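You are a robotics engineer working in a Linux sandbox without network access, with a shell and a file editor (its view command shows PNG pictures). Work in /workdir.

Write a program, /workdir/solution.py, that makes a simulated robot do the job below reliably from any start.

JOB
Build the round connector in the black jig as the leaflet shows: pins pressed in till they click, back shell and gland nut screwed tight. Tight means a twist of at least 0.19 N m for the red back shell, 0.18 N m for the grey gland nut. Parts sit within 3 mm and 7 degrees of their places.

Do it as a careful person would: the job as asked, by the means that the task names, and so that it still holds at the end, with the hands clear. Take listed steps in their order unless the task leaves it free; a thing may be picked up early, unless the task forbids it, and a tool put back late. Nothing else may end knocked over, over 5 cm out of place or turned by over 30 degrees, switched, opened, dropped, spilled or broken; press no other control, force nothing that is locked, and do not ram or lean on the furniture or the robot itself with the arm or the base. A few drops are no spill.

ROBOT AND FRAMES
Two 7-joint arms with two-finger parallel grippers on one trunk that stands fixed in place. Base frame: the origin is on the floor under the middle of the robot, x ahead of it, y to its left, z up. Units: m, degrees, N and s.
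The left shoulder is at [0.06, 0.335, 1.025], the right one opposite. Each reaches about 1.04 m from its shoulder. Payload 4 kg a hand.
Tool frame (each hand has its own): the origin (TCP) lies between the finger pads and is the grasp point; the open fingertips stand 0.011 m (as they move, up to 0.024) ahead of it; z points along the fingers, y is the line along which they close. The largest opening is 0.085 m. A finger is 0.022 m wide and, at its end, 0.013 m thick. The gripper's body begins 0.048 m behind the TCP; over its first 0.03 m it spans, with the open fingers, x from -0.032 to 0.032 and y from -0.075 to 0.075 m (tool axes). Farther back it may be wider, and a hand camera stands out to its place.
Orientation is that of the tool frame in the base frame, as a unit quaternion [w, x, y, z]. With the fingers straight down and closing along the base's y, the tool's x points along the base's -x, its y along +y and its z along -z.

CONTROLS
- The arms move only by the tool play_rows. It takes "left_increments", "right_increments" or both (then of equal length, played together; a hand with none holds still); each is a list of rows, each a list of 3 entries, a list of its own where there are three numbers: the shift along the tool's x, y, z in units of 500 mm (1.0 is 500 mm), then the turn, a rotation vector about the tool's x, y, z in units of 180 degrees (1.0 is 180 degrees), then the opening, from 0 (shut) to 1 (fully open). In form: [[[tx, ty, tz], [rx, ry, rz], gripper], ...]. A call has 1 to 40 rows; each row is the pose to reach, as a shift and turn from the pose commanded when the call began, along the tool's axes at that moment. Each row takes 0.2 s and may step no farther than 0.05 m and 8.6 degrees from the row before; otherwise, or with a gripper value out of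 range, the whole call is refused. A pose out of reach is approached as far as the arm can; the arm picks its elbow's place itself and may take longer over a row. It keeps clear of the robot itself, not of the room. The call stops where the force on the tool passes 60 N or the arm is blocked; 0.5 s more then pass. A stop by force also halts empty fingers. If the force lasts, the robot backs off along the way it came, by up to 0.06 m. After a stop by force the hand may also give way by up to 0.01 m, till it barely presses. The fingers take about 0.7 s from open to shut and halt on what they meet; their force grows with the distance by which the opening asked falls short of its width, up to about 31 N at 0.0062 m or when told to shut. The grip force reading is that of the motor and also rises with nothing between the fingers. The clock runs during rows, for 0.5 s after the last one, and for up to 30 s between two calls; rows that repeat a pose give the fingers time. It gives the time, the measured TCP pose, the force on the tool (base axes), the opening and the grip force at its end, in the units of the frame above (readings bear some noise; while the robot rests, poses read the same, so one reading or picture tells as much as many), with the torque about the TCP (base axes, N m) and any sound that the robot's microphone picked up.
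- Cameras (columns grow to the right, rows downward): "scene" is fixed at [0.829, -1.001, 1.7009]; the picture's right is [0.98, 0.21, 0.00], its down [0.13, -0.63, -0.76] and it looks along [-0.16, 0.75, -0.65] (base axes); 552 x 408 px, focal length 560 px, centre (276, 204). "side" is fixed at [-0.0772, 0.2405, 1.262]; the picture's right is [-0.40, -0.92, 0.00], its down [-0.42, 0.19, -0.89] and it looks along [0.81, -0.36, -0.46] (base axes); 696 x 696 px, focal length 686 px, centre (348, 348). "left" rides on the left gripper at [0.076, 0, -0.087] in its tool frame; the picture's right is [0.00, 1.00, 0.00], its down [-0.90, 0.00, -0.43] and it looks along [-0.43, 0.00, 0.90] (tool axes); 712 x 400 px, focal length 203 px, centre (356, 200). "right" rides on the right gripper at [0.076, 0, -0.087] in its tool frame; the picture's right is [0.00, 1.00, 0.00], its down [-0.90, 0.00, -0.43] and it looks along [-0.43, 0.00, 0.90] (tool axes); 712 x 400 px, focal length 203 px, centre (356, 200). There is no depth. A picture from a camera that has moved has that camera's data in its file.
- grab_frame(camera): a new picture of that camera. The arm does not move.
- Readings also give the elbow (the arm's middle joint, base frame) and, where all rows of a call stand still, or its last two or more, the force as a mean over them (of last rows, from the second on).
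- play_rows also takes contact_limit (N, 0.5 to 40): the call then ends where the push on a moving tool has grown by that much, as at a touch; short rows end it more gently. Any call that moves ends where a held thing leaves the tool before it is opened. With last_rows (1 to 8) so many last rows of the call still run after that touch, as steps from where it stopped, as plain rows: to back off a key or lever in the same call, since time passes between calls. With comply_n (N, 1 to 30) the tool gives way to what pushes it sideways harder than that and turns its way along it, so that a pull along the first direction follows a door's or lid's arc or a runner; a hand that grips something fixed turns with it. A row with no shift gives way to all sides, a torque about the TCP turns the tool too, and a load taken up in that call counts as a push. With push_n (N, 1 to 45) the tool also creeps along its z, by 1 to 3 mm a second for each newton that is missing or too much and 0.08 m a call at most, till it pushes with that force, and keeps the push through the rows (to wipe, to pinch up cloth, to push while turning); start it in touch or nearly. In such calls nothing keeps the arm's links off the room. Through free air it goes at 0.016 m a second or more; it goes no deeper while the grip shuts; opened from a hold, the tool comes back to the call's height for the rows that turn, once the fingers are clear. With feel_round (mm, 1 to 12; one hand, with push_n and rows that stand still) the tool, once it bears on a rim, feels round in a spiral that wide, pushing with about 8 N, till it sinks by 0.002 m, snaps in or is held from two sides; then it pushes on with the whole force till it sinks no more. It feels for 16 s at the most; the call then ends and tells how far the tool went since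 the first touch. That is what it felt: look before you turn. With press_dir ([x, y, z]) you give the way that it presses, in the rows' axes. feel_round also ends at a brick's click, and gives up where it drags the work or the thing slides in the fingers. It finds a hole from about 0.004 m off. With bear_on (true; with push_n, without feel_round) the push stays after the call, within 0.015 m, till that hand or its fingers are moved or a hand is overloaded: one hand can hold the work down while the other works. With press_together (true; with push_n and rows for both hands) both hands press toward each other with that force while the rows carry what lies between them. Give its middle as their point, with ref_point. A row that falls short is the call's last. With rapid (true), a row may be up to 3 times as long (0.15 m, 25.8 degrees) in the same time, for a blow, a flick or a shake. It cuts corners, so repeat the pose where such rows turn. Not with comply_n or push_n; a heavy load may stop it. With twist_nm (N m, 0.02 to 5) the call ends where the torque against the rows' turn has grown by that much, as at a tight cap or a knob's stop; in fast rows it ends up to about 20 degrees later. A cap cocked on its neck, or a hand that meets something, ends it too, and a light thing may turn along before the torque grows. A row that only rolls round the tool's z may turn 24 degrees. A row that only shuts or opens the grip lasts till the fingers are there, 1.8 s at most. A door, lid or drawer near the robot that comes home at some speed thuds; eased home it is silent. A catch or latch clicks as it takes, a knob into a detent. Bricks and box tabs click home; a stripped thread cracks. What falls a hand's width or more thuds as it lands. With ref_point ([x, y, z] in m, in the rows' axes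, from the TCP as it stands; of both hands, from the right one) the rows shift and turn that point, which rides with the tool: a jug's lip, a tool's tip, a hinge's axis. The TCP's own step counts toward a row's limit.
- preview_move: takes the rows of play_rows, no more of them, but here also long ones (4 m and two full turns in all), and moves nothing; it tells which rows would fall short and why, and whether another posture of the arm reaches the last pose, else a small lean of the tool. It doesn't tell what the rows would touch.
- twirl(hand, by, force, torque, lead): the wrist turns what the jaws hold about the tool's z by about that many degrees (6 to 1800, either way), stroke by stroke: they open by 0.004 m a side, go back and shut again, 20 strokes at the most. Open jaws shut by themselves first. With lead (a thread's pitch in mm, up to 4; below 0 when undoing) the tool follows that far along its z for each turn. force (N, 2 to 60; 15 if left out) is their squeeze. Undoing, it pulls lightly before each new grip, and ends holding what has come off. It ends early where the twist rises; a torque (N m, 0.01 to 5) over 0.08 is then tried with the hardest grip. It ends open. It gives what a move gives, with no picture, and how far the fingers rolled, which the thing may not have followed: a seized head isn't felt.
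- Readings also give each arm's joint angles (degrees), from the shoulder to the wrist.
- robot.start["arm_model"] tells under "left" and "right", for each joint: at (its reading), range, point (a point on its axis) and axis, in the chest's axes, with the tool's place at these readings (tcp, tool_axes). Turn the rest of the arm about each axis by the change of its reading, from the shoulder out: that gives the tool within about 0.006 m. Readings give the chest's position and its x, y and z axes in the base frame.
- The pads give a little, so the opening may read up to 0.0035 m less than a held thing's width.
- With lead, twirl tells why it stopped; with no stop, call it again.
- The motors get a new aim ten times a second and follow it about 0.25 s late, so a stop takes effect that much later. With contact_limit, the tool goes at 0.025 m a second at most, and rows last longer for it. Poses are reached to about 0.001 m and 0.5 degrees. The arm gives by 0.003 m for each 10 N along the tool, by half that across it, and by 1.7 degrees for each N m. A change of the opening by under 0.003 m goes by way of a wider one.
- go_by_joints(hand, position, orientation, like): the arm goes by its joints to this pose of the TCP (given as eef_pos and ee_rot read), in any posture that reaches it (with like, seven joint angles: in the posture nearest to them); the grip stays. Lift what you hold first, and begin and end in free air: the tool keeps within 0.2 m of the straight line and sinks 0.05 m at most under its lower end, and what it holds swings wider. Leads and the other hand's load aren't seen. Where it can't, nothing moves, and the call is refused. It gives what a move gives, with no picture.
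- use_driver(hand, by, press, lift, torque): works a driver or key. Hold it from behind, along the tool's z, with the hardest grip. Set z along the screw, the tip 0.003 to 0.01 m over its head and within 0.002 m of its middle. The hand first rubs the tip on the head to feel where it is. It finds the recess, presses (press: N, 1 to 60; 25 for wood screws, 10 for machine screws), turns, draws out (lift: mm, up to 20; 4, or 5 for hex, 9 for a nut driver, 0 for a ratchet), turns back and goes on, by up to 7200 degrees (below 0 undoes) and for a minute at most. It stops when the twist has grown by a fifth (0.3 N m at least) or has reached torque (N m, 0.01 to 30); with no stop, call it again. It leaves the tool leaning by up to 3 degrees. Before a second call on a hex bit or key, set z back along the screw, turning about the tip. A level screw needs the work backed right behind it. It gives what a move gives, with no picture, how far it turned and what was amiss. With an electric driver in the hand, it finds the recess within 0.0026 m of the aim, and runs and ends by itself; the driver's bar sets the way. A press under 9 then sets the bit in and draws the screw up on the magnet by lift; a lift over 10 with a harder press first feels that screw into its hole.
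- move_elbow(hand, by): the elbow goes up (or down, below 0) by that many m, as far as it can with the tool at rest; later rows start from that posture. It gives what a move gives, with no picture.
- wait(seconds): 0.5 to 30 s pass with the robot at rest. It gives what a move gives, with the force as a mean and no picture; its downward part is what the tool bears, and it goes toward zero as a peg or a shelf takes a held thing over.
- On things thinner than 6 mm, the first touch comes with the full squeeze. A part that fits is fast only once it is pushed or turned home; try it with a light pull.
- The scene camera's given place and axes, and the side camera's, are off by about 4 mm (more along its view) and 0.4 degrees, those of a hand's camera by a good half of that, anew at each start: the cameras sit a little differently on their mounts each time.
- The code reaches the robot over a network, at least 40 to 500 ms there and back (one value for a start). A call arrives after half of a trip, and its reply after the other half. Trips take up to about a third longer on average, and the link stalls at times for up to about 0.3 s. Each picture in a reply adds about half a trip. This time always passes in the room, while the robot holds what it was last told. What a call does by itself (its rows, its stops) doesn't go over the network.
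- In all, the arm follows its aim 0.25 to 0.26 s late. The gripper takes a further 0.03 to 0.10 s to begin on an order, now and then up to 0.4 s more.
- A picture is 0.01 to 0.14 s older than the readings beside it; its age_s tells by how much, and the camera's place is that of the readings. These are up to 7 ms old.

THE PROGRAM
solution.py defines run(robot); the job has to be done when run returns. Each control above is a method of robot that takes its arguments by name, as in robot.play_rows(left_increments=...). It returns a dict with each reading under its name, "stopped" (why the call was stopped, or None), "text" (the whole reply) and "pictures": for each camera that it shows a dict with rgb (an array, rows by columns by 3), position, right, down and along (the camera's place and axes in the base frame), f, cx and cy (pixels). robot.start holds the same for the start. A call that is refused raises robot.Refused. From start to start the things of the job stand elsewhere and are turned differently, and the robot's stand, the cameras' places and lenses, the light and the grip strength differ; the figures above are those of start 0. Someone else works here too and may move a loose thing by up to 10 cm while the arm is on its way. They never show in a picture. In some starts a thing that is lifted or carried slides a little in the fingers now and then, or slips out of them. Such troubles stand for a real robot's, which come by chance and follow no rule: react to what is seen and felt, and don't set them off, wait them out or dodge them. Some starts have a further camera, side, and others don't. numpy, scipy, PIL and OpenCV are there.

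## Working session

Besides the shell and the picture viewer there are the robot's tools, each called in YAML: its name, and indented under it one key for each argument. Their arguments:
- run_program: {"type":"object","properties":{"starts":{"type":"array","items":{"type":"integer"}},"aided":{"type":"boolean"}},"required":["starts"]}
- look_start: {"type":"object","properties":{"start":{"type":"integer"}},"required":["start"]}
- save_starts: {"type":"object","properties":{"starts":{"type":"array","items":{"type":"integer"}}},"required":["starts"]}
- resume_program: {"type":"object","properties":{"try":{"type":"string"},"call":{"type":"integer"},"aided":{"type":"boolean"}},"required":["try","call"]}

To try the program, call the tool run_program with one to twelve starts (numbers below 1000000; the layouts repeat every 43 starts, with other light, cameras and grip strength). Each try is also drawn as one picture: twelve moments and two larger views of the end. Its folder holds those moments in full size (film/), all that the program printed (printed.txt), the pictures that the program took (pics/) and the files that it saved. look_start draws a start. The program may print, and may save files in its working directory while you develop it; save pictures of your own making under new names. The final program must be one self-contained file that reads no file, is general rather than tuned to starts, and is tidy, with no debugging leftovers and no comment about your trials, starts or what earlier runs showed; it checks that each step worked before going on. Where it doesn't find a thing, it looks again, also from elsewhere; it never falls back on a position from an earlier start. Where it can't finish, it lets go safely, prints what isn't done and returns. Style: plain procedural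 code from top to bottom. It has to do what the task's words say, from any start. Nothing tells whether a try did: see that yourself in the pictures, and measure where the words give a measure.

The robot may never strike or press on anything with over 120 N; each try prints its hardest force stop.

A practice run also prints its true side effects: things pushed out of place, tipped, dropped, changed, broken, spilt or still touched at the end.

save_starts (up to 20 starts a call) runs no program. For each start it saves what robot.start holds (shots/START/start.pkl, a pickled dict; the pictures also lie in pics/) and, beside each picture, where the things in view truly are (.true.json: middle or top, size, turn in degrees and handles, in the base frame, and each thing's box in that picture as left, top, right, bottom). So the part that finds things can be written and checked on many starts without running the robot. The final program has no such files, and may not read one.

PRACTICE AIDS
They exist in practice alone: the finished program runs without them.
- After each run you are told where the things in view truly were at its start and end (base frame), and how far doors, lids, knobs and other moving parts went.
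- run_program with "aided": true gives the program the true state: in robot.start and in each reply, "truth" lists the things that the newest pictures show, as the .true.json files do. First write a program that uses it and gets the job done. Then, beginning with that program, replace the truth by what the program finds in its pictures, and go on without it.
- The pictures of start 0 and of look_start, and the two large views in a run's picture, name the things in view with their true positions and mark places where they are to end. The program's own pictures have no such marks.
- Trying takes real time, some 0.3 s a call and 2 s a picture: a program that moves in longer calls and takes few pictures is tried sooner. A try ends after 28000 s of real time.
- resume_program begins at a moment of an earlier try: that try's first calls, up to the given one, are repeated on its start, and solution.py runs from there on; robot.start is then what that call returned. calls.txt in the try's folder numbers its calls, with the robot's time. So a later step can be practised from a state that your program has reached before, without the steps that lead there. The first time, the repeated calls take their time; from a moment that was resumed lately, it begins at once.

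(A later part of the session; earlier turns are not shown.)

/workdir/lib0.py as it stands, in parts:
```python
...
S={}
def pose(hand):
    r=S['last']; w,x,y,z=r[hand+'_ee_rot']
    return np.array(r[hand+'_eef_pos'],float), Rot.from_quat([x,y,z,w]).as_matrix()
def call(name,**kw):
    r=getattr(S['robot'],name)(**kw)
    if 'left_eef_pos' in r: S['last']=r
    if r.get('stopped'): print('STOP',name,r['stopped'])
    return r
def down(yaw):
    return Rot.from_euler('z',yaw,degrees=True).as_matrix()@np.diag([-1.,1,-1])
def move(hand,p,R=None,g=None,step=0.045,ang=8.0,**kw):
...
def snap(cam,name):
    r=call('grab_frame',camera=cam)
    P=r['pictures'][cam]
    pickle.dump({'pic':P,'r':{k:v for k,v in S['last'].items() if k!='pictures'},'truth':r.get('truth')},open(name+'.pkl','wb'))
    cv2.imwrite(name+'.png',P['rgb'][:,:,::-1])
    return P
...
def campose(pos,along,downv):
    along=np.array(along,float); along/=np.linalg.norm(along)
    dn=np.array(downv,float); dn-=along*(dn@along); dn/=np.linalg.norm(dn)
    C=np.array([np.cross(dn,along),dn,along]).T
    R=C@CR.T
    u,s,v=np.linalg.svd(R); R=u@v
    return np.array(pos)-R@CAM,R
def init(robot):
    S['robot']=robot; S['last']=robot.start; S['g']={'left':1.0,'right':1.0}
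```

run_program:
  starts: [4]
  aided: true

```text
start 4: the program ran to its end; ended at 230 s after 147 calls; force stops 0; side effects: none; picture: runs/005_start4/film.png
truly, at the start (base frame, m): flanged shell middle [0.7, -0.061, 0.759], turned 9.0 degrees; orange insert middle [0.459, -0.075, 0.753], turned 151.0 degrees; white pin spacer middle [0.517, -0.167, 0.746], turned 125.0 degrees; black rubber seal middle [0.695, -0.208, 0.751], turned -112.0 degrees; yellow clamp ring middle [0.612, -0.212, 0.746], turned 95.0 degrees; green earth pin middle [0.5, 0.056, 0.777], turned -15.0 degrees; brass pin middle [0.434, 0.073, 0.778], turned -15.0 degrees; brass pin middle [0.467, 0.064, 0.778], turned -15.0 degrees; brass pin middle [0.533, 0.047, 0.778], turned -15.0 degrees; brass pin middle [0.566, 0.038, 0.778], turned -15.0 degrees; red back shell middle [0.774, -0.322, 0.778], turned 61.0 degrees; grey gland nut middle [0.786, -0.143, 0.753], turned -115.0 degrees; pin rack middle [0.5, 0.056, 0.765], turned -15.0 degrees; leaflet middle [0.797, 0.065, 0.873], turned -45.0 degrees
truly, at the end (base frame, m): flanged shell middle [0.675, -0.011, 0.759], turned 12.0 degrees; orange insert middle [0.459, -0.075, 0.753], turned 151.0 degrees; white pin spacer middle [0.517, -0.167, 0.746], turned 125.0 degrees; black rubber seal middle [0.695, -0.208, 0.751], turned -112.0 degrees; yellow clamp ring middle [0.612, -0.212, 0.746], turned 95.0 degrees; green earth pin middle [0.5, 0.056, 0.777], turned -15.0 degrees; brass pin middle [0.434, 0.073, 0.778], turned -15.0 degrees; brass pin middle [0.467, 0.064, 0.778], turned -15.0 degrees; brass pin middle [0.533, 0.047, 0.778], turned -15.0 degrees; brass pin middle [0.566, 0.038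, 0.778], turned -15.0 degrees; red back shell middle [0.774, -0.322, 0.778], turned 61.0 degrees; grey gland nut middle [0.786, -0.143, 0.753], turned -115.0 degrees; pin rack middle [0.5, 0.056, 0.765], turned -15.0 degrees; leaflet middle [0.797, 0.065, 0.873], turned -45.0 degrees; door lever middle [0.538, 0.625, 1.021], turned to -0.0 degrees (shut 0.0, open 40.0); door middle [0.334, 0.829, 0.999], turned to 0.0 degrees (shut 0.0, open 100.0)
truly, parts that move: door lever turns from 0 (shut) to 40 (open) degrees: -0 at the start, -0 to -0 on the way, -0 at the end; door turns from 0 (shut) to 100 (open) degrees: 0 at the start, 0 to 0 on the way, 0 at the end
67  0.77 ] [0.5162, -0.1688, 0.7699] [-8.0, 54.6, -46.7, 97.0, 49.4, 51.5, 120.4]
white pin spacer [ 0.517 -0.237  0.8  ] [0.5182, -0.2375, 0.801] [-6.8, 42.9, -28.1, 100.3, 27.7, 43.6, 54.8]
white pin spacer [ 0.517 -0.167  0.77 ] [0.5152, -0.1655, 0.7695] [2.9, 47.8, -27.1, 97.3, 29.9, 42.5, 45.2]
black rubber seal [ 0.765 -0.208  0.8  ] [0.7666, -0.2074, 0.8015] [3.5, 78.1, -49.0, 20.4, 47.7, 88.2, 161.2]
black rubber seal [ 0.695 -0.208  0.78 ] [0.6965, -0.2077, 0.7767] [-6.1, 69.5, -48.6, 54.7, 47.6, 72.5, 146.1]
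black rubber seal [ 0.695 -0.278  0.8  ] [0.6945, -0.279, 0.7996] [-9.5, 62.5, -35.4, 58.0, 33.4, 68.2, 67.3]
black rubber seal [ 0.695 -0.208  0.78 ] [0.696, -0.2072, 0.7815] [-1.7, 65.1, -34.1, 54.9, 33.5, 68.3, 62.1]
yellow clamp ring [ 0.682 -0.212  0.8  ] [0.6818, -0.2112, 0.8012] [-7.9, 66.6, -50.6, 58.4, 47.7, 73.5, 144.5]
yellow clamp ring [ 0.612 -0.212  0.77 ] [0.6142, -0.2097, 0.7779] [-12.8, 62.0, -50.3, 78.6, 49.2, 61.6, 135.4]
yellow clamp ring [ 0.612 -0.282  0.8  ] [0.6143, -0.282, 0.7976] [-12.2, 52.9, -32.1, 80.3, 30.8, 55.7, 62.9]
yellow clamp ring [ 0.612 -0.212  0.77 ] [0.612, -0.2132, 0.7717] [-4.7, 55.8, -31.4, 79.5, 32.2, 53.5, 55.2]
grey gland nut [ 0.751      -0.20362178  0.84      ] [0.7515, -0.203, 0.8401] [5.4, 69.4, -24.6, 28.1, 23.2, 84.6, 43.3]
grey gland nut [ 0.786 -0.143  0.784] [0.7685, -0.1658, 0.8413] [12.9, 80.1, -22.8, 1.1, 22.9, 98.3, 46.8]
grey gland nut [ 0.72537822 -0.178       0.84      ] [0.7263, -0.1781, 0.8411] [7.6, 64.3, -18.7, 38.4, 17.3, 78.9, 10.5]
grey gland nut [ 0.786 -0.143  0.784] [0.7643, -0.1564, 0.8505] [13.7, 79.2, -16.2, 1.1, 16.2, 99.2, 16.0]
red back shell [ 0.844 -0.322  0.834] [0.773, -0.1863, 0.8625] [11.2, 77.8, -3.2, 1.6, 3.0, 99.3, 45.6]
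red back shell [ 0.774 -0.322  0.834] [0.7728, -0.3223, 0.835] [-3.1, 73.0, -24.3, 20.2, 23.0, 88.6, 174.7]
red back shell [ 0.774 -0.392  0.834] [0.7761, -0.3913, 0.8372] [-7.7, 74.5, -24.3, 16.2, 23.7, 90.4, 91.2]
red back shell [ 0.774 -0.322  0.834] [0.7729, -0.3226, 0.8321] [-3.2, 72.8, -24.1, 21.2, 22.8, 87.6, 85.0]
green earth pin [0.57  0.056 0.83 ] [0.5679, 0.0565, 0.8265] [22.6, 61.6, -38.6, 56.1, 35.1, 72.2, 124.5]
green earth pin [0.5   0.056 0.83 ] [0.4997, 0.0552, 0.8321] [22.6, 55.1, -39.1, 71.0, 34.1, 65.6, 116.8]
green earth pin [ 0.5   -0.014  0.83 ] [0.5006, -0.0126, 0.829] [24.9, 45.9, -19.2, 82.3, 16.9, 54.8, 41.4]
green earth pin [0.5   0.056 0.83 ] [0.4986, 0.0566, 0.8289] [31.6, 50.3, -18.9, 72.7, 16.7, 59.2, 37.3]
```

```bash
cd /workdir; ls runs/005_start4/*.png | xargs -n1 basename | tr '\n' ' '; python3 - <<'E'
import cv2,numpy as np
ims=[]
for k in range(4):
    im=cv2.imread(f'runs/005_start4/leaf{k}.png')[0:260,226:486][::-1,::-1]; ims.append(cv2.resize(im,None,fx=3,fy=3,interpolation=cv2.INTER_CUBIC))
cv2.imwrite('tmp/a.png',np.vstack([np.hstack(ims[:2]),np.hstack(ims[2:])]))
E
```

```text
black_seal_-90_0.png black_seal_-90_1.png black_seal_0_0.png black_seal_0_1.png film.png flanged_shell_-120_1.png flanged_shell_-150_1.png green_pin_-90_0.png green_pin_-90_1.png green_pin_0_0.png green_pin_0_1.png grey_nut_-120_0.png grey_nut_-120_1.png grey_nut_-150_0.png grey_nut_-150_1.png jig_jig_-90_0.png jig_jig_-90_1.png jig_jig_0_0.png jig_jig_0_1.png leaf0.png leaf1.png leaf2.png leaf3.png orange_insert_-90_0.png orange_insert_-90_1.png orange_insert_0_0.png orange_insert_0_1.png red_shell_-90_0.png red_shell_-90_1.png red_shell_0_0.png red_shell_0_1.png white_spacer_-90_0.png white_spacer_-90_1.png white_spacer_0_0.png white_spacer_0_1.png yellow_ring_-90_0.png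 yellow_ring_-90_1.png yellow_ring_0_0.png yellow_ring_0_1.png 
```

View /workdir/tmp/a.png

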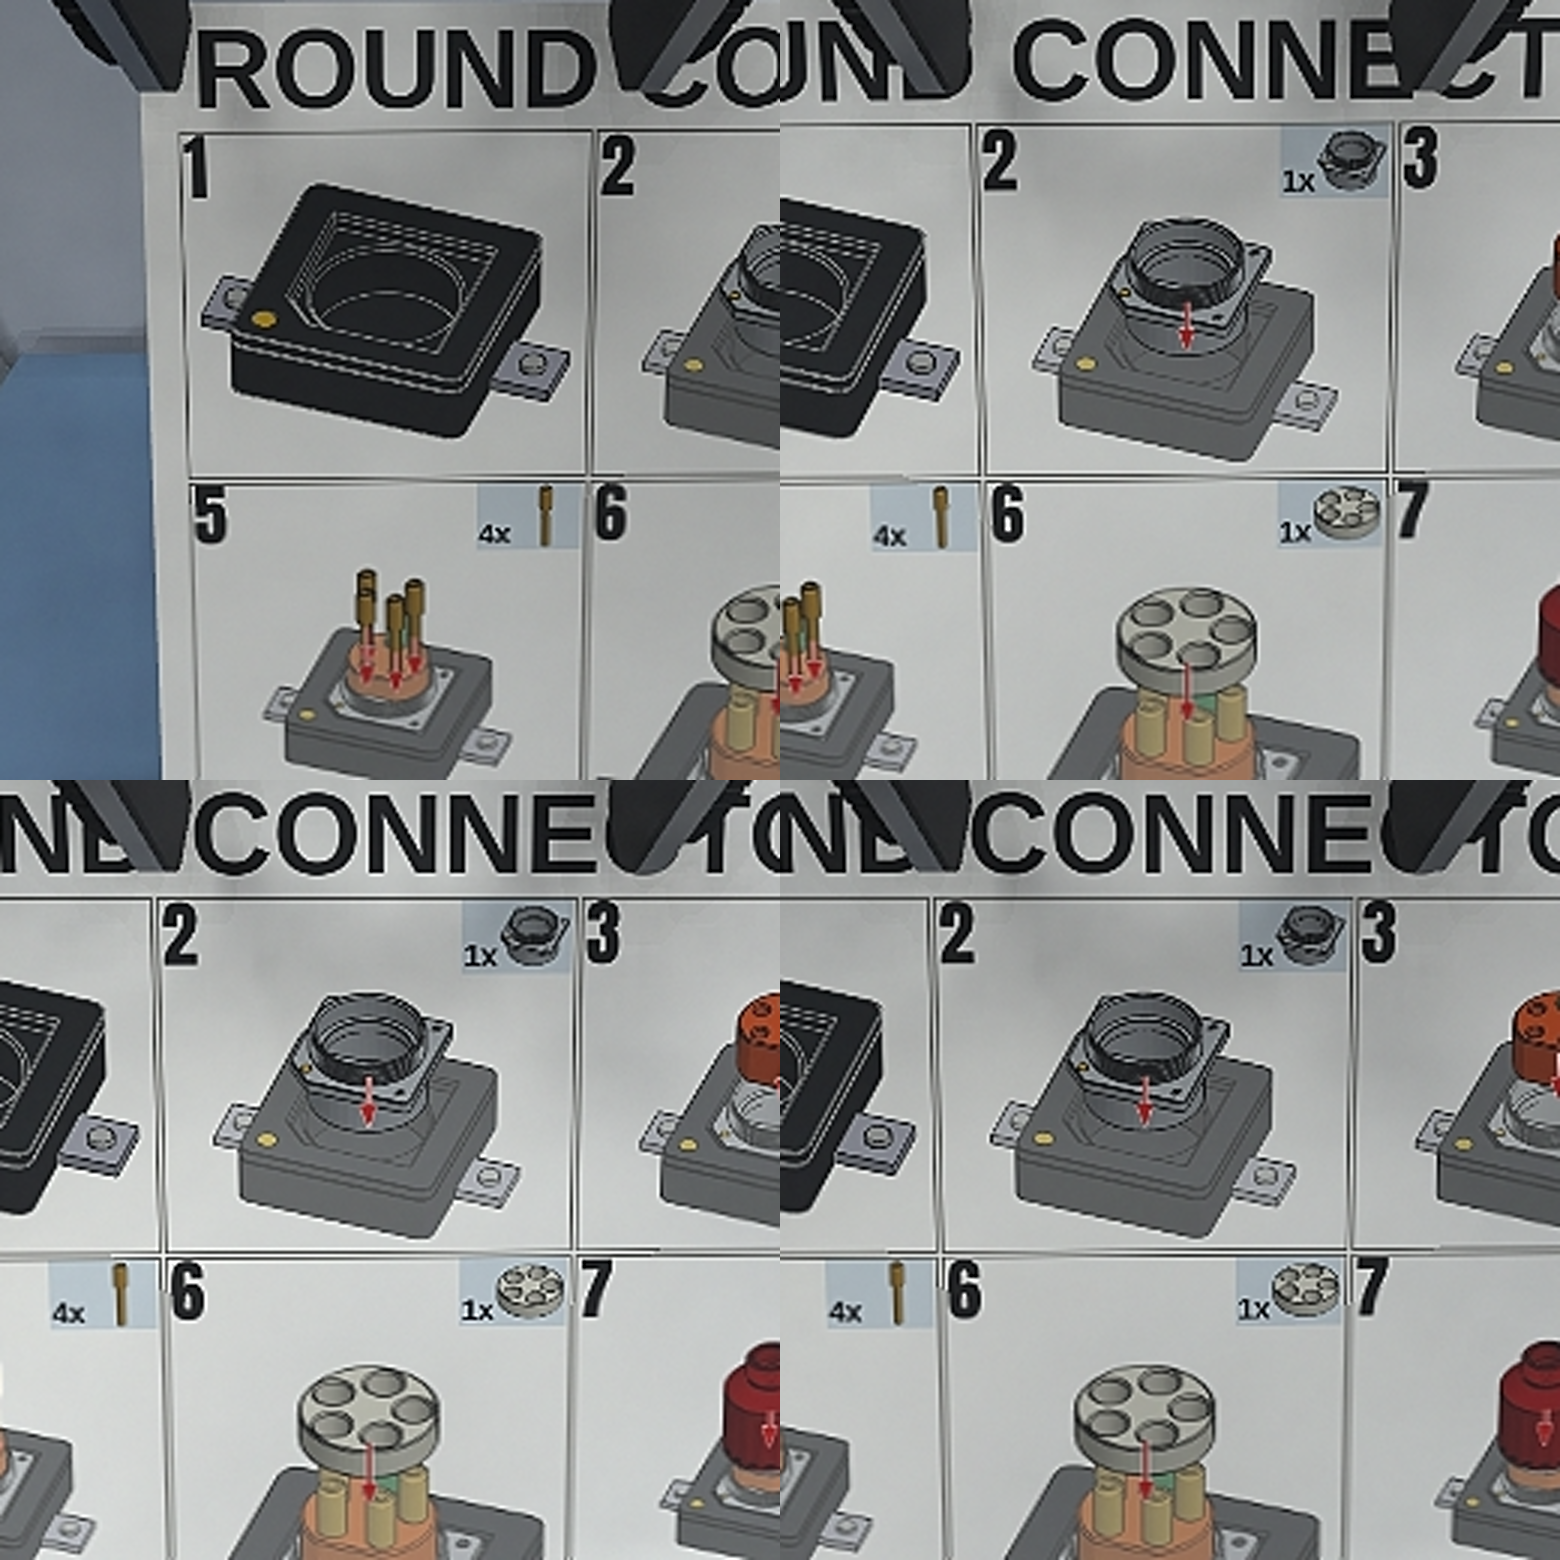

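```bash
cd /workdir; python3 - <<'E'
import cv2,numpy as np
def crop(n,r0=0):
    im=cv2.imread(f'runs/005_start4/{n}.png')[r0:r0+260,206:506]; return cv2.resize(im,None,fx=2,fy=2,interpolation=cv2.INTER_CUBIC)
N=['jig_jig_0_0','jig_jig_-90_0','jig_jig_-90_1','orange_insert_0_0','orange_insert_-90_0','orange_insert_0_1','white_spacer_0_0','green_pin_0_0','green_pin_-90_1']
ims=[crop(n,40 if n.endswith('1') else 0) for n in N]
cv2.imwrite('tmp/a.png',np.vstack([np.hstack(ims[i:i+3]) for i in (0,3,6)]))
N=['black_seal_0_0','black_seal_0_1','yellow_ring_0_0','yellow_ring_0_1','grey_nut_-150_0','red_shell_-90_0','red_shell_-90_1','flanged_shell_-120_1','flanged_shell_-150_1']
ims=[crop(n,40 if n.endswith('1') else 0) for n in N]
cv2.imwrite('tmp/b.png',np.vstack([np.hstack(ims[i:i+3]) for i in (0,3,6)]))
E
```

```text
(no output)
```

View /workdir/tmp/a.png

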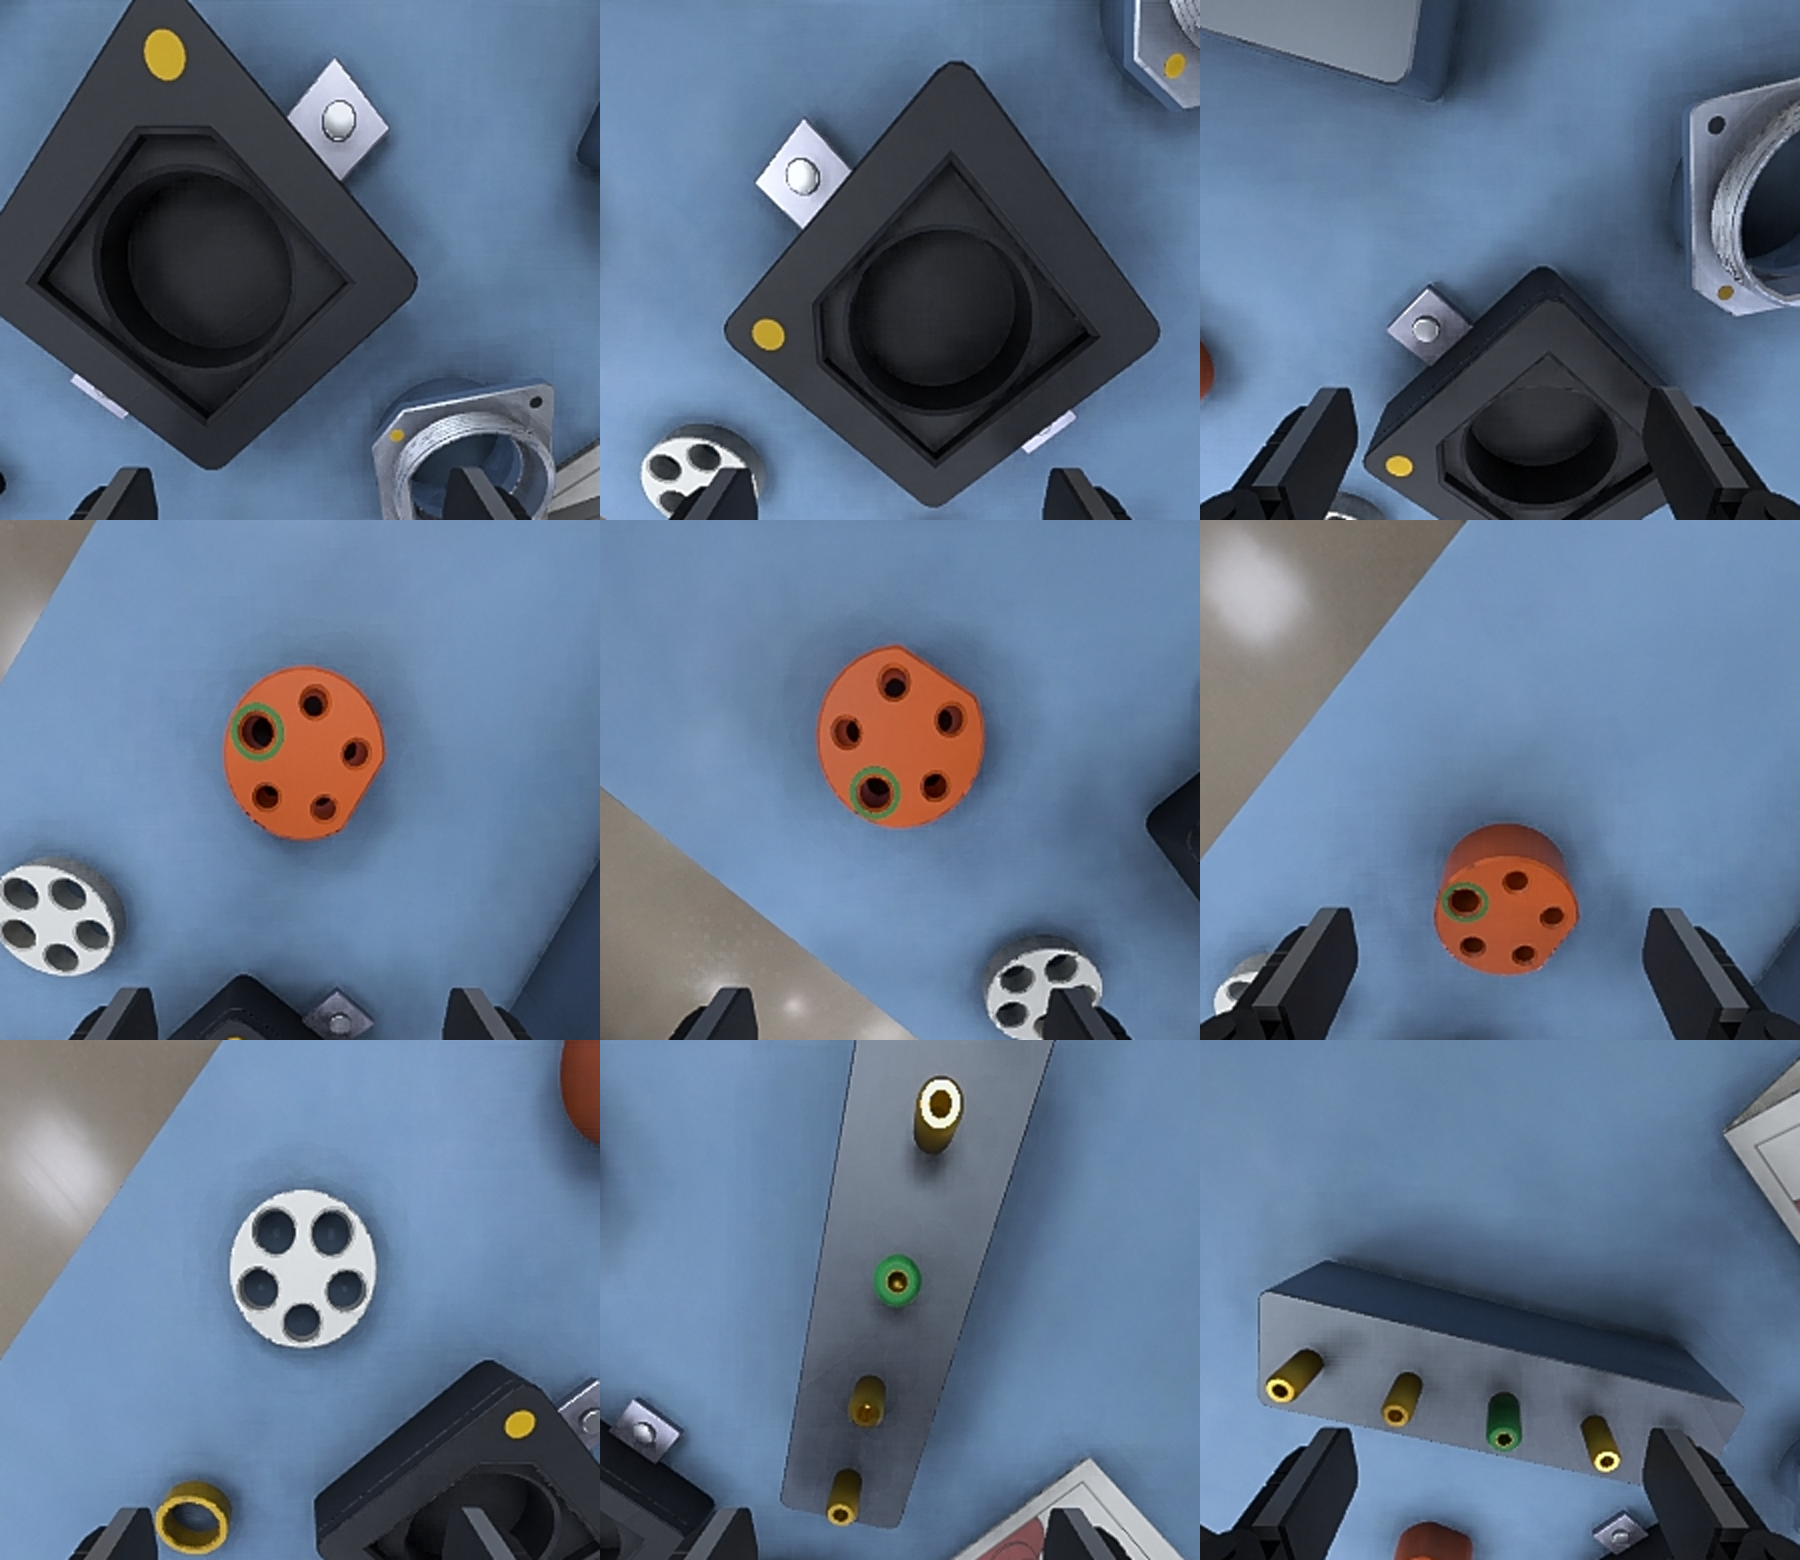

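View /workdir/tmp/b.png

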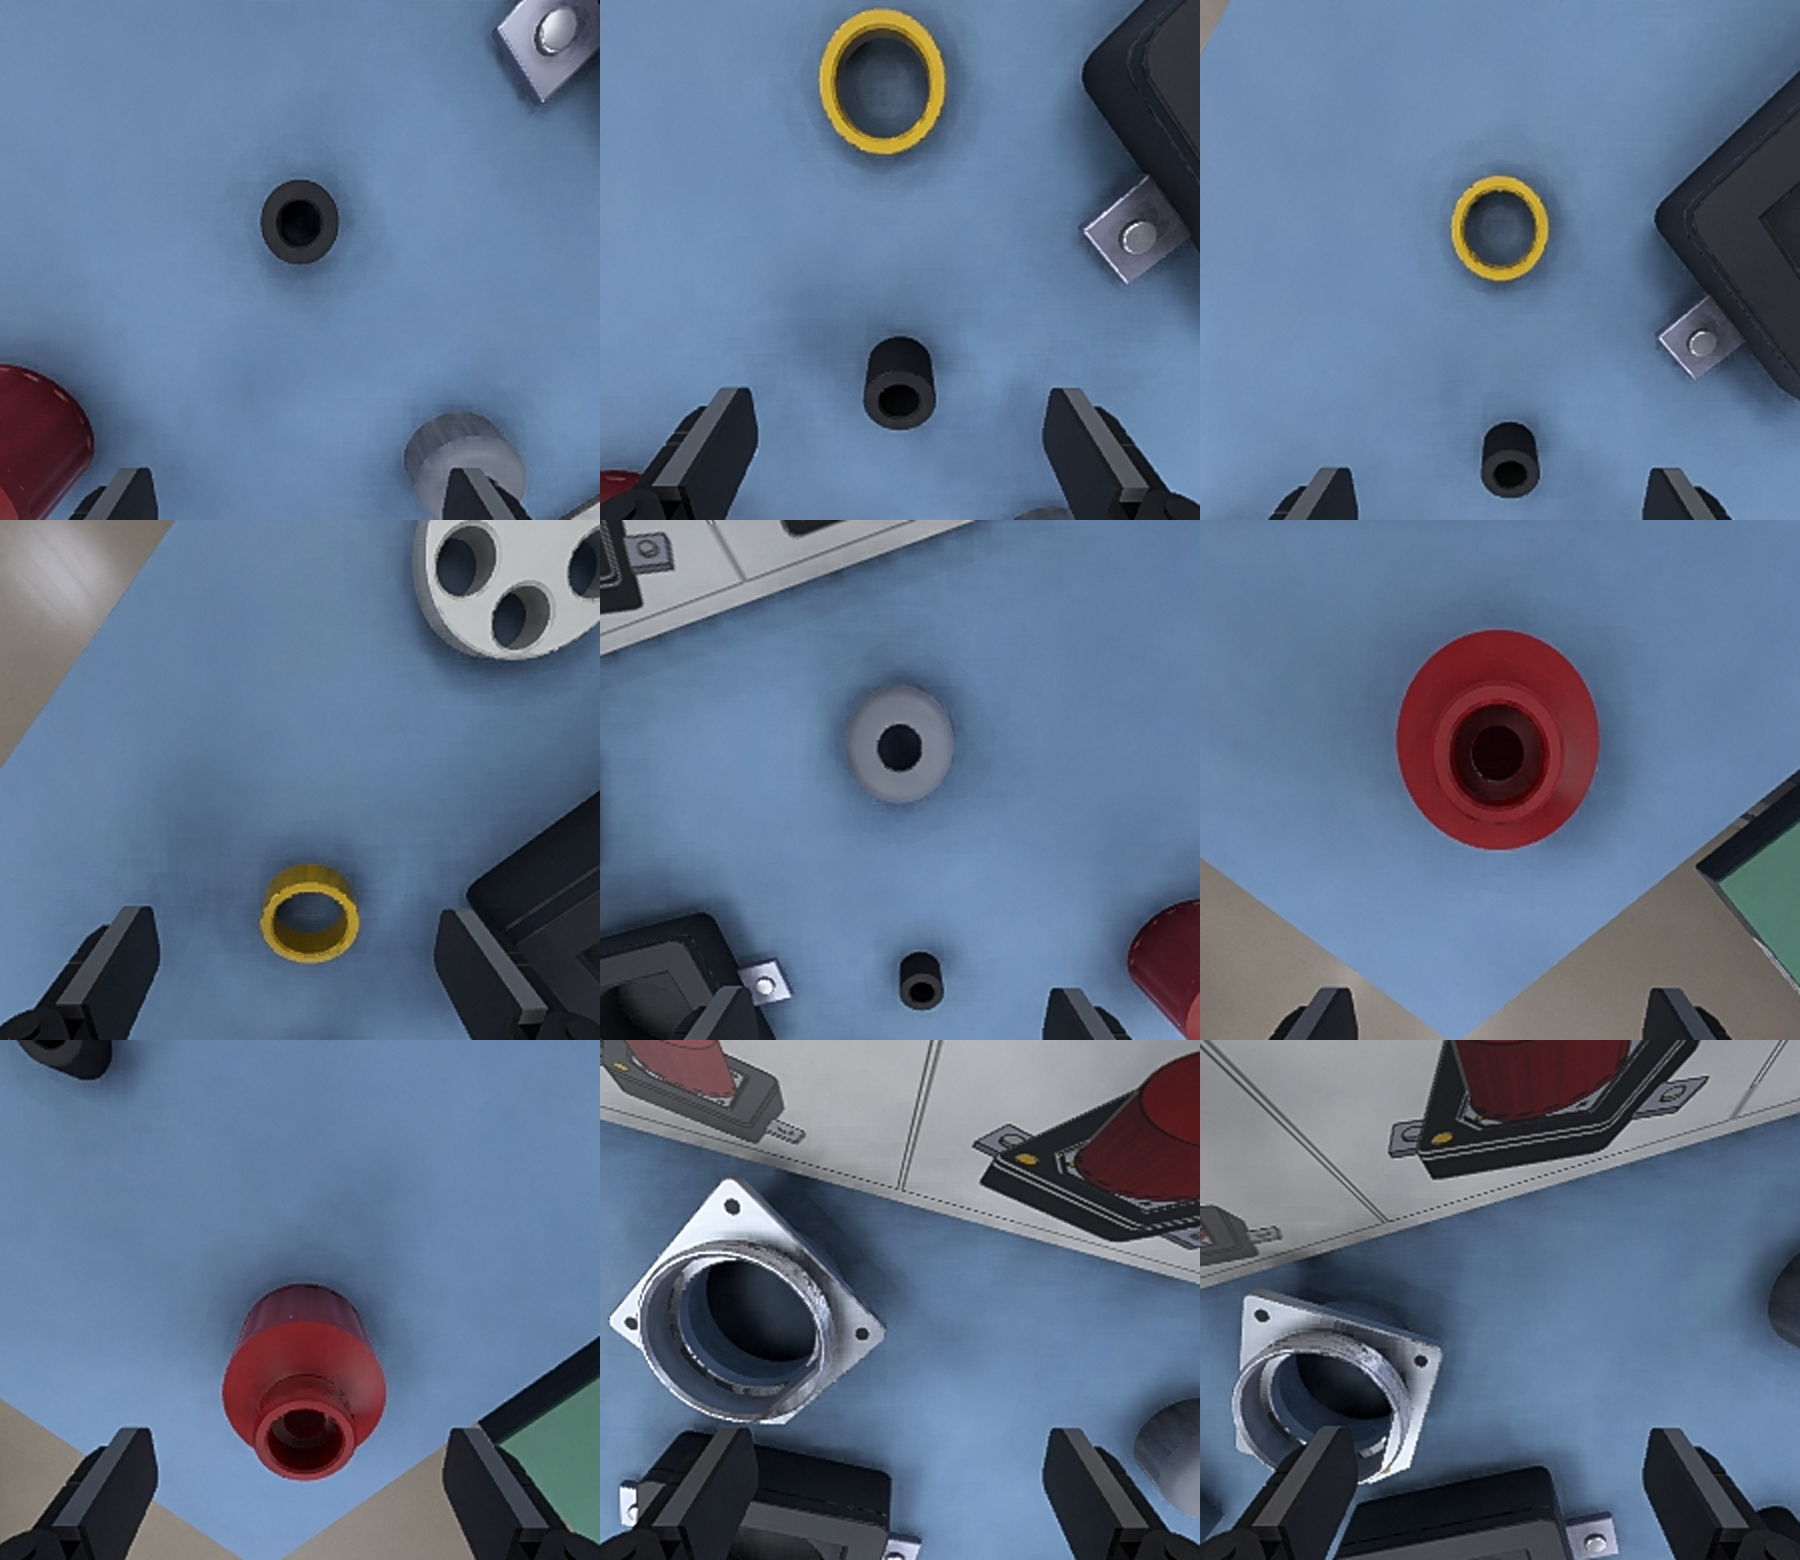

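```bash
cd /workdir; python3 - <<'E'
import pickle,glob,numpy as np
from scipy.spatial.transform import Rotation as Rot
np.set_printoptions(precision=4,suppress=True,linewidth=200)
def mount(r,P,h):
    w,x,y,z=r[h+'_ee_rot']; R=Rot.from_quat([x,y,z,w]).as_matrix(); p=np.array(r[h+'_eef_pos'])
    C=np.array([P['right'],P['down'],P['along']]).T
    return R.T@(P['position']-p), Rot.from_matrix(R.T@C).as_euler('zyx',degrees=True)
for i in range(6):
    d=pickle.load(open(f'shots/{i}/start.pkl','rb'))
    for h in('left','right'):
        m=d['arm_model'][h]; R=np.array(m['tool_axes']).T; P=d['pictures'][h];C=np.array([P['right'],P['down'],P['along']]).T
        print(i,h,*mount(d,P,h), R.T@(P['position']-np.array(d[h+'_eef_pos'])),Rot.from_matrix(R.T@C).as_euler('zyx',degrees=True))
for f in sorted(glob.glob('runs/005_start4/[ojw]*.pkl')):
    d=pickle.load(open(f,'rb')); print(f[16:],*mount(d['r'],d['pic'],'right'),d['pic']['age_s'])
print(d['r'].keys())
E
grep -c . runs/005_start4/printed.txt; grep STOP runs/005_start4/printed.txt; python3 -c "import torch" ; python3 -c "import sklearn"; python3 -c "import scipy,cv2,numpy;print(scipy.__version__,cv2.__version__,numpy.__version__)"; python3 -c "import matplotlib"
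```

```text
0 left [ 0.0755 -0.0007 -0.0865] [ 89.9445 -25.5042  -0.031 ] [ 0.0755 -0.0007 -0.0865] [ 89.9446 -25.4985  -0.0368]
0 right [ 0.0749  0.0004 -0.0871] [ 89.9422 -25.4613   0.0295] [ 0.075   0.0003 -0.0871] [ 89.9168 -25.5071  -0.033 ]
1 left [ 0.0762 -0.0003 -0.087 ] [ 89.9177 -25.4998   0.0746] [ 0.0763 -0.0003 -0.0869] [ 89.9622 -25.5284   0.048 ]
1 right [ 0.0753 -0.0005 -0.0871] [ 89.9683 -25.5375   0.0049] [ 0.0753 -0.0005 -0.0871] [ 89.9619 -25.5203   0.0366]
2 left [ 0.0763  0.0005 -0.0864] [ 89.9178 -25.4887  -0.0549] [ 0.0763  0.0005 -0.0864] [ 89.9241 -25.4944  -0.0522]
2 right [ 0.0759 -0.0004 -0.0871] [ 89.9285 -25.5118  -0.064 ] [ 0.0759 -0.0004 -0.0871] [ 89.9349 -25.4947  -0.0498]
3 left [ 0.0751  0.0005 -0.0867] [ 89.9565 -25.517   -0.0191] [ 0.0752  0.0005 -0.0866] [ 90.0073 -25.5629  -0.0316]
3 right [ 0.0763  0.0004 -0.0872] [ 90.0078 -25.5606  -0.0288] [ 0.0763  0.0004 -0.0872] [ 90.0141 -25.5549  -0.0318]
4 left [ 0.0758 -0.0008 -0.0868] [ 89.9887 -25.5427  -0.0781] [ 0.0758 -0.0008 -0.0868] [ 89.9887 -25.5427  -0.0781]
4 right [ 0.0748  0.0001 -0.0872] [ 89.974  -25.5426  -0.1021] [ 0.0748  0.0002 -0.0872] [ 89.9994 -25.5427  -0.0682]
5 left [ 0.0762  0.0005 -0.0865] [ 90.0909 -25.5195   0.0805] [ 0.0762  0.0005 -0.0865] [ 90.0845 -25.508    0.072 ]
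5 right [ 0.0757 -0.0005 -0.0873] [ 90.1197 -25.446    0.0635] [ 0.0758 -0.0005 -0.0872] [ 90.1007 -25.5033   0.0839]
jig_jig_-90_0.pkl [ 0.0753  0.0007 -0.0875] [ 89.9525 -25.4229  -0.1932] 0.044
jig_jig_-90_1.pkl [ 0.0759  0.0005 -0.0871] [ 89.8801 -25.4011  -0.1358] 0.034
jig_jig_0_0.pkl [ 0.0749  0.0001 -0.0872] [ 89.962  -25.5375  -0.1141] 0.049
jig_jig_0_1.pkl [ 0.075   0.0002 -0.0873] [ 89.9499 -25.5579  -0.114 ] 0.044
orange_insert_-90_0.pkl [ 0.076   0.0006 -0.0876] [ 89.9452 -25.32    -0.1389] 0.036
orange_insert_-90_1.pkl [ 0.0757  0.0004 -0.0871] [ 90.0336 -25.5022  -0.1185] 0.047
orange_insert_0_0.pkl [ 0.0753 -0.0005 -0.0872] [ 90.0202 -25.6351  -0.0579] 0.035
orange_insert_0_1.pkl [ 0.075   0.     -0.0875] [ 90.069  -25.5009  -0.0897] 0.04
white_spacer_-90_0.pkl [ 0.0756  0.0005 -0.0874] [ 89.996  -25.3584  -0.1514] 0.041
white_spacer_-90_1.pkl [ 0.0759  0.0009 -0.087 ] [ 90.0223 -25.3913  -0.1177] 0.03
white_spacer_0_0.pkl [ 0.0754 -0.0003 -0.0872] [ 90.0472 -25.4975  -0.1276] 0.043
white_spacer_0_1.pkl [ 0.0759 -0.     -0.0866] [ 90.0652 -25.6566  -0.0903] 0.053
dict_keys(['stopped', 'text', 'time_s', 'left_eef_pos', 'left_ee_rot', 'left_contact_force', 'left_wrist_torque', 'left_width', 'left_grasp_force', 'left_joint angles', 'left_elbow', 'right_eef_pos', 'right_ee_rot', 'right_contact_force', 'right_wrist_torque', 'right_width', 'right_grasp_force', 'right_joint angles', 'right_elbow', "right joints allow a turn about the tool's z of", 'chest position', 'chest axes', 'truth'])
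38
1.16.1 4.12.0 2.3.5Traceback (most recent call last):
  File "<string>", line 1, in <module>
    import torch
ModuleNotFoundError: No module named 'torch'
Traceback (most recent call last):
  File "<string>", line 1, in <module>
    import sklearn
ModuleNotFoundError: No module named 'sklearn'
Traceback (most recent call last):
  File "<string>", line 1, in <module>
    import matplotlib
ModuleNotFoundError: No module named 'matplotlib'
```

```bash
cd /workdir; cat >> lib0.py <<'E'
def settle(hand,p,R):
    move(hand,p,R)
    move(hand,p,R)
    return call('wait',seconds=1.0)
def tilted(yaw,t):
    return down(yaw)@Rot.from_euler('y',t,degrees=True).as_matrix()
E
cat > exp1.py <<'E'
def run(robot):
    init(robot)
    T={t['name']:t for t in robot.start['truth']}
    move('left',[0.3,0.4,1.1],down(0))
    J=np.array([0.617,-0.104,0.765])
    move('right',[0.55,-0.15,0.92])
    k=0
    for yaw,t,off,z in [(0,0,0.076,0.82),(-60,0,0.076,0.82),(-120,0,0.076,0.82),(-150,0,0.076,0.86),(-150,0,0.0,0.80),(-60,0,0.0,0.80),(0,0,0,0.80),(0,20,0.02,0.82),(0,-20,0.09,0.83),(0,0,0.05,0.95)]:
        R=tilted(yaw,t); p=J-down(yaw)[:,0]*off; p[2]=z
        r=settle('right',p,R)
        print(p,r['right_eef_pos'],r['right_joint angles'])
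        for i in range(2 if k<2 else 1):
            r=call('grab_frame',camera='right'); P=r['pictures']['right']
            p0,R0=pose('right'); print(R0.T@(P['position']-p0), r.get('right_eef_pos'), r.get('right_ee_rot'),P['position'])
            call('wait',seconds=0.5)
        snap('right',f'jig{k}'); k+=1
    print(r['text'])
    for n in ['orange insert','white pin spacer','black rubber seal','yellow clamp ring','flanged shell','grey gland nut','red back shell','green earth pin']:
        T={t['name']:t for t in S['last']['truth']}|{k:v for k,v in T.items() if k not in {t['name'] for t in S['last']['truth']}}
        c=np.array(T[n]['centre']); top=T[n]['foot_top_z'][1]
        for j,(yaw,t,off) in enumerate([(-100,0,0.076),(-40,0,0.07),(-40,0,0.0),(-40,20,-0.03)]):
            if n in('grey gland nut','red back shell'): yaw,t,off=[(-120,0,0.076),(-150,0,0.076),(-90,0,0.04),(0,20,-0.03)][j]
            if n=='flanged shell': yaw,t,off=[(-120,0,0.076),(-150,0,0.076),(-45,0,0.01),(-45,20,-0.04)][j]
            R=tilted(yaw,t); p=c-down(yaw)[:,0]*off; p[2]=max(top+0.025,0.80)
            if n=='grey gland nut': p[2]=0.845
            cur,_=pose('right')
            if j==0: move('right',[cur[0],cur[1],max(cur[2],0.87)]); move('right',[p[0],p[1],0.87],R)
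            r=settle('right',p,R)
            print(n,p,r['right_eef_pos'])
            snap('right',f"{n.split()[0]}_{n.split()[-1]}_{j}")
    move('right',[0.55,-0.15,1.0],down(0))
    c=np.array([0.797,0.065,0.873]); u=np.array([0.707,-0.707,0]); back=np.array([0.707,0.707,0]); Z=np.array([0,0,1.])
    foot=c-back*0.0965; foot[2]=0.74
    up=back*np.cos(np.radians(62))+Z*np.sin(np.radians(62))
    nrm=np.cross(u,up)
    for k,(h,s,d) in enumerate([(0.22,0.05,0.15),(0.22,0.15,0.15)]):
        q=foot+up*h+u*s
        al=-nrm
        p,R=campose(q-al*d,al,-up)
        if k==0:
            try: call('go_by_joints',hand='right',position=list(p+nrm*0.1),orientation=list(np.roll(Rot.from_matrix(R).as_quat(),1)))
            except robot.Refused as e: print(e); break
            print(S['last']['text'])
        r=settle('right',p,R)
        print(p,r['right_eef_pos'],r['right_joint angles'])
        snap('right',f'leaf{k}'); snap('side',f'side{k}')
E
cat lib0.py exp1.py > solution.py
```

```text
(no output)
```

run_program:
  starts: [4]
  aided: true

```text
start 4: the program ran to its end; ended at 318 s after 222 calls; force stops 0; side effects: none; picture: runs/006_start4/film.png
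truly, at the start (base frame, m): flanged shell middle [0.7, -0.061, 0.759], turned 9.0 degrees; orange insert middle [0.459, -0.075, 0.753], turned 151.0 degrees; white pin spacer middle [0.517, -0.167, 0.746], turned 125.0 degrees; black rubber seal middle [0.695, -0.208, 0.751], turned -112.0 degrees; yellow clamp ring middle [0.612, -0.212, 0.746], turned 95.0 degrees; green earth pin middle [0.5, 0.056, 0.777], turned -15.0 degrees; brass pin middle [0.434, 0.073, 0.778], turned -15.0 degrees; brass pin middle [0.467, 0.064, 0.778], turned -15.0 degrees; brass pin middle [0.533, 0.047, 0.778], turned -15.0 degrees; brass pin middle [0.566, 0.038, 0.778], turned -15.0 degrees; red back shell middle [0.774, -0.322, 0.778], turned 61.0 degrees; grey gland nut middle [0.786, -0.143, 0.753], turned -115.0 degrees; pin rack middle [0.5, 0.056, 0.765], turned -15.0 degrees; leaflet middle [0.797, 0.065, 0.873], turned -45.0 degrees
truly, at the end (base frame, m): flanged shell middle [0.7, -0.061, 0.759], turned 9.0 degrees; orange insert middle [0.459, -0.075, 0.753], turned 151.0 degrees; white pin spacer middle [0.517, -0.167, 0.746], turned 125.0 degrees; black rubber seal middle [0.745, -0.265, 0.751], turned -107.0 degrees; yellow clamp ring middle [0.612, -0.212, 0.746], turned 95.0 degrees; green earth pin middle [0.5, 0.056, 0.777], turned -15.0 degrees; brass pin middle [0.434, 0.073, 0.778], turned -15.0 degrees; brass pin middle [0.467, 0.064, 0.778], turned -15.0 degrees; brass pin middle [0.533, 0.047, 0.778], turned -15.0 degrees; brass pin middle [0.566, 0.038, 0.778], turned -15.0 degrees; red back shell middle [0.774, -0.322, 0.778], turned 61.0 degrees; grey gland nut middle [0.786, -0.143, 0.753], turned -115.0 degrees; leaflet middle [0.797, 0.065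, 0.873], turned -45.0 degrees; door lever middle [0.538, 0.625, 1.021], turned to -0.0 degrees (shut 0.0, open 40.0); pin rack middle [0.5, 0.056, 0.765], turned -15.0 degrees; door middle [0.334, 0.829, 0.999], turned to 0.0 degrees (shut 0.0, open 100.0)
truly, parts that move: door lever turns from 0 (shut) to 40 (open) degrees: -0 at the start, -0 to -0 on the way, -0 at the end; door turns from 0 (shut) to 100 (open) degrees: 0 at the start, 0 to 0 on the way, 0 at the end
l [ 0.67201867 -0.18871637  0.8       ] [0.6723, -0.1873, 0.8003]
yellow clamp ring [ 0.59880274 -0.28684539  0.8       ] [0.5989, -0.2861, 0.8001]
yellow clamp ring [ 0.66562311 -0.25699513  0.8       ] [0.6663, -0.2576, 0.8001]
yellow clamp ring [ 0.612 -0.212  0.8  ] [0.6119, -0.2112, 0.8]
yellow clamp ring [ 0.58901867 -0.19271637  0.8       ] [0.5889, -0.1926, 0.7996]
flanged shell [ 0.662      -0.12681793  0.803     ] [0.662, -0.1267, 0.8035]
flanged shell [ 0.63418207 -0.099       0.803     ] [0.6348, -0.0994, 0.804]
flanged shell [ 0.70707107 -0.06807107  0.803     ] [0.7072, -0.0685, 0.8026]
flanged shell [ 0.67171573 -0.03271573  0.803     ] [0.6711, -0.0323, 0.8021]
grey gland nut [ 0.748      -0.20881793  0.845     ] [0.7481, -0.2089, 0.8456]
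grey gland nut [ 0.72018207 -0.181       0.845     ] [0.7196, -0.1803, 0.8447]
grey gland nut [ 0.786 -0.183  0.845] [0.7727, -0.1834, 0.8438]
grey gland nut [ 0.756 -0.143  0.845] [0.7674, -0.1794, 0.8434]
red back shell [ 0.736      -0.38781793  0.841     ] [0.7353, -0.3875, 0.8393]
red back shell [ 0.70818207 -0.36        0.841     ] [0.7074, -0.3587, 0.84]
red back shell [ 0.774 -0.362  0.841] [0.7735, -0.3621, 0.8414]
red back shell [ 0.744 -0.322  0.841] [0.7622, -0.3526, 0.8405]
green earth pin [ 0.48680274 -0.01884539  0.835     ] [0.4862, -0.0187, 0.8346]
green earth pin [0.55362311 0.01100487 0.835     ] [0.5538, 0.0108, 0.8343]
green earth pin [0.5   0.056 0.835] [0.5003, 0.0562, 0.8342]
green earth pin [0.47701867 0.07528363 0.835     ] [0.477, 0.0748, 0.8348]
time_s: 306.6
left_eef_pos: [0.3026, 0.3997, 1.1014]
left_ee_rot: [0.0, 0.0, 1.0, 0.0]
left_contact_force: [0.5, -0.4, -0.7]
left_wrist_torque: [-0.01, 0.02, 0.01]
left_width: 0.0854
left_grasp_force: 0.1
left_joint angles: [-87.7, 38.2, -122.7, 102.5, 31.8, 99.0, 144.0]
left_elbow: [0.055, 0.5869, 1.3602]
right_eef_pos: [0.7404, -0.0626, 0.9724]
right_ee_rot: [-0.264, 0.667, 0.276, 0.64]
right_contact_force: [-0.9, -0.1, 0.0]
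right_wrist_torque: [-0.02, 0.03, -0.02]
right_width: 0.0853
right_grasp_force: 0.0
right_joint angles: [-31.9, 83.2, -72.0, 101.4, 30.2, -27.9, 52.2]
right_elbow: [0.4109, -0.5596, 1.0813]
chest position: [0.0001, 0.0, 1.0248]
chest axes: [[1.0, 0.0, 0.0], [0.0, 1.0, 0.0], [0.0, 0.0, 1.0]]
[8.02703312e-01 3.31166684e-06 9.25041476e-01] [0.8019, -0.0005, 0.9256] [-21.1, 90.7, -73.0, 84.6, 35.8, -22.8, 50.1]
[ 0.87340331 -0.07069669  0.92504148] [0.8716, -0.0708, 0.9261] [-24.5, 101.7, -91.6, 69.8, 53.3, -0.5, 48.0]
```

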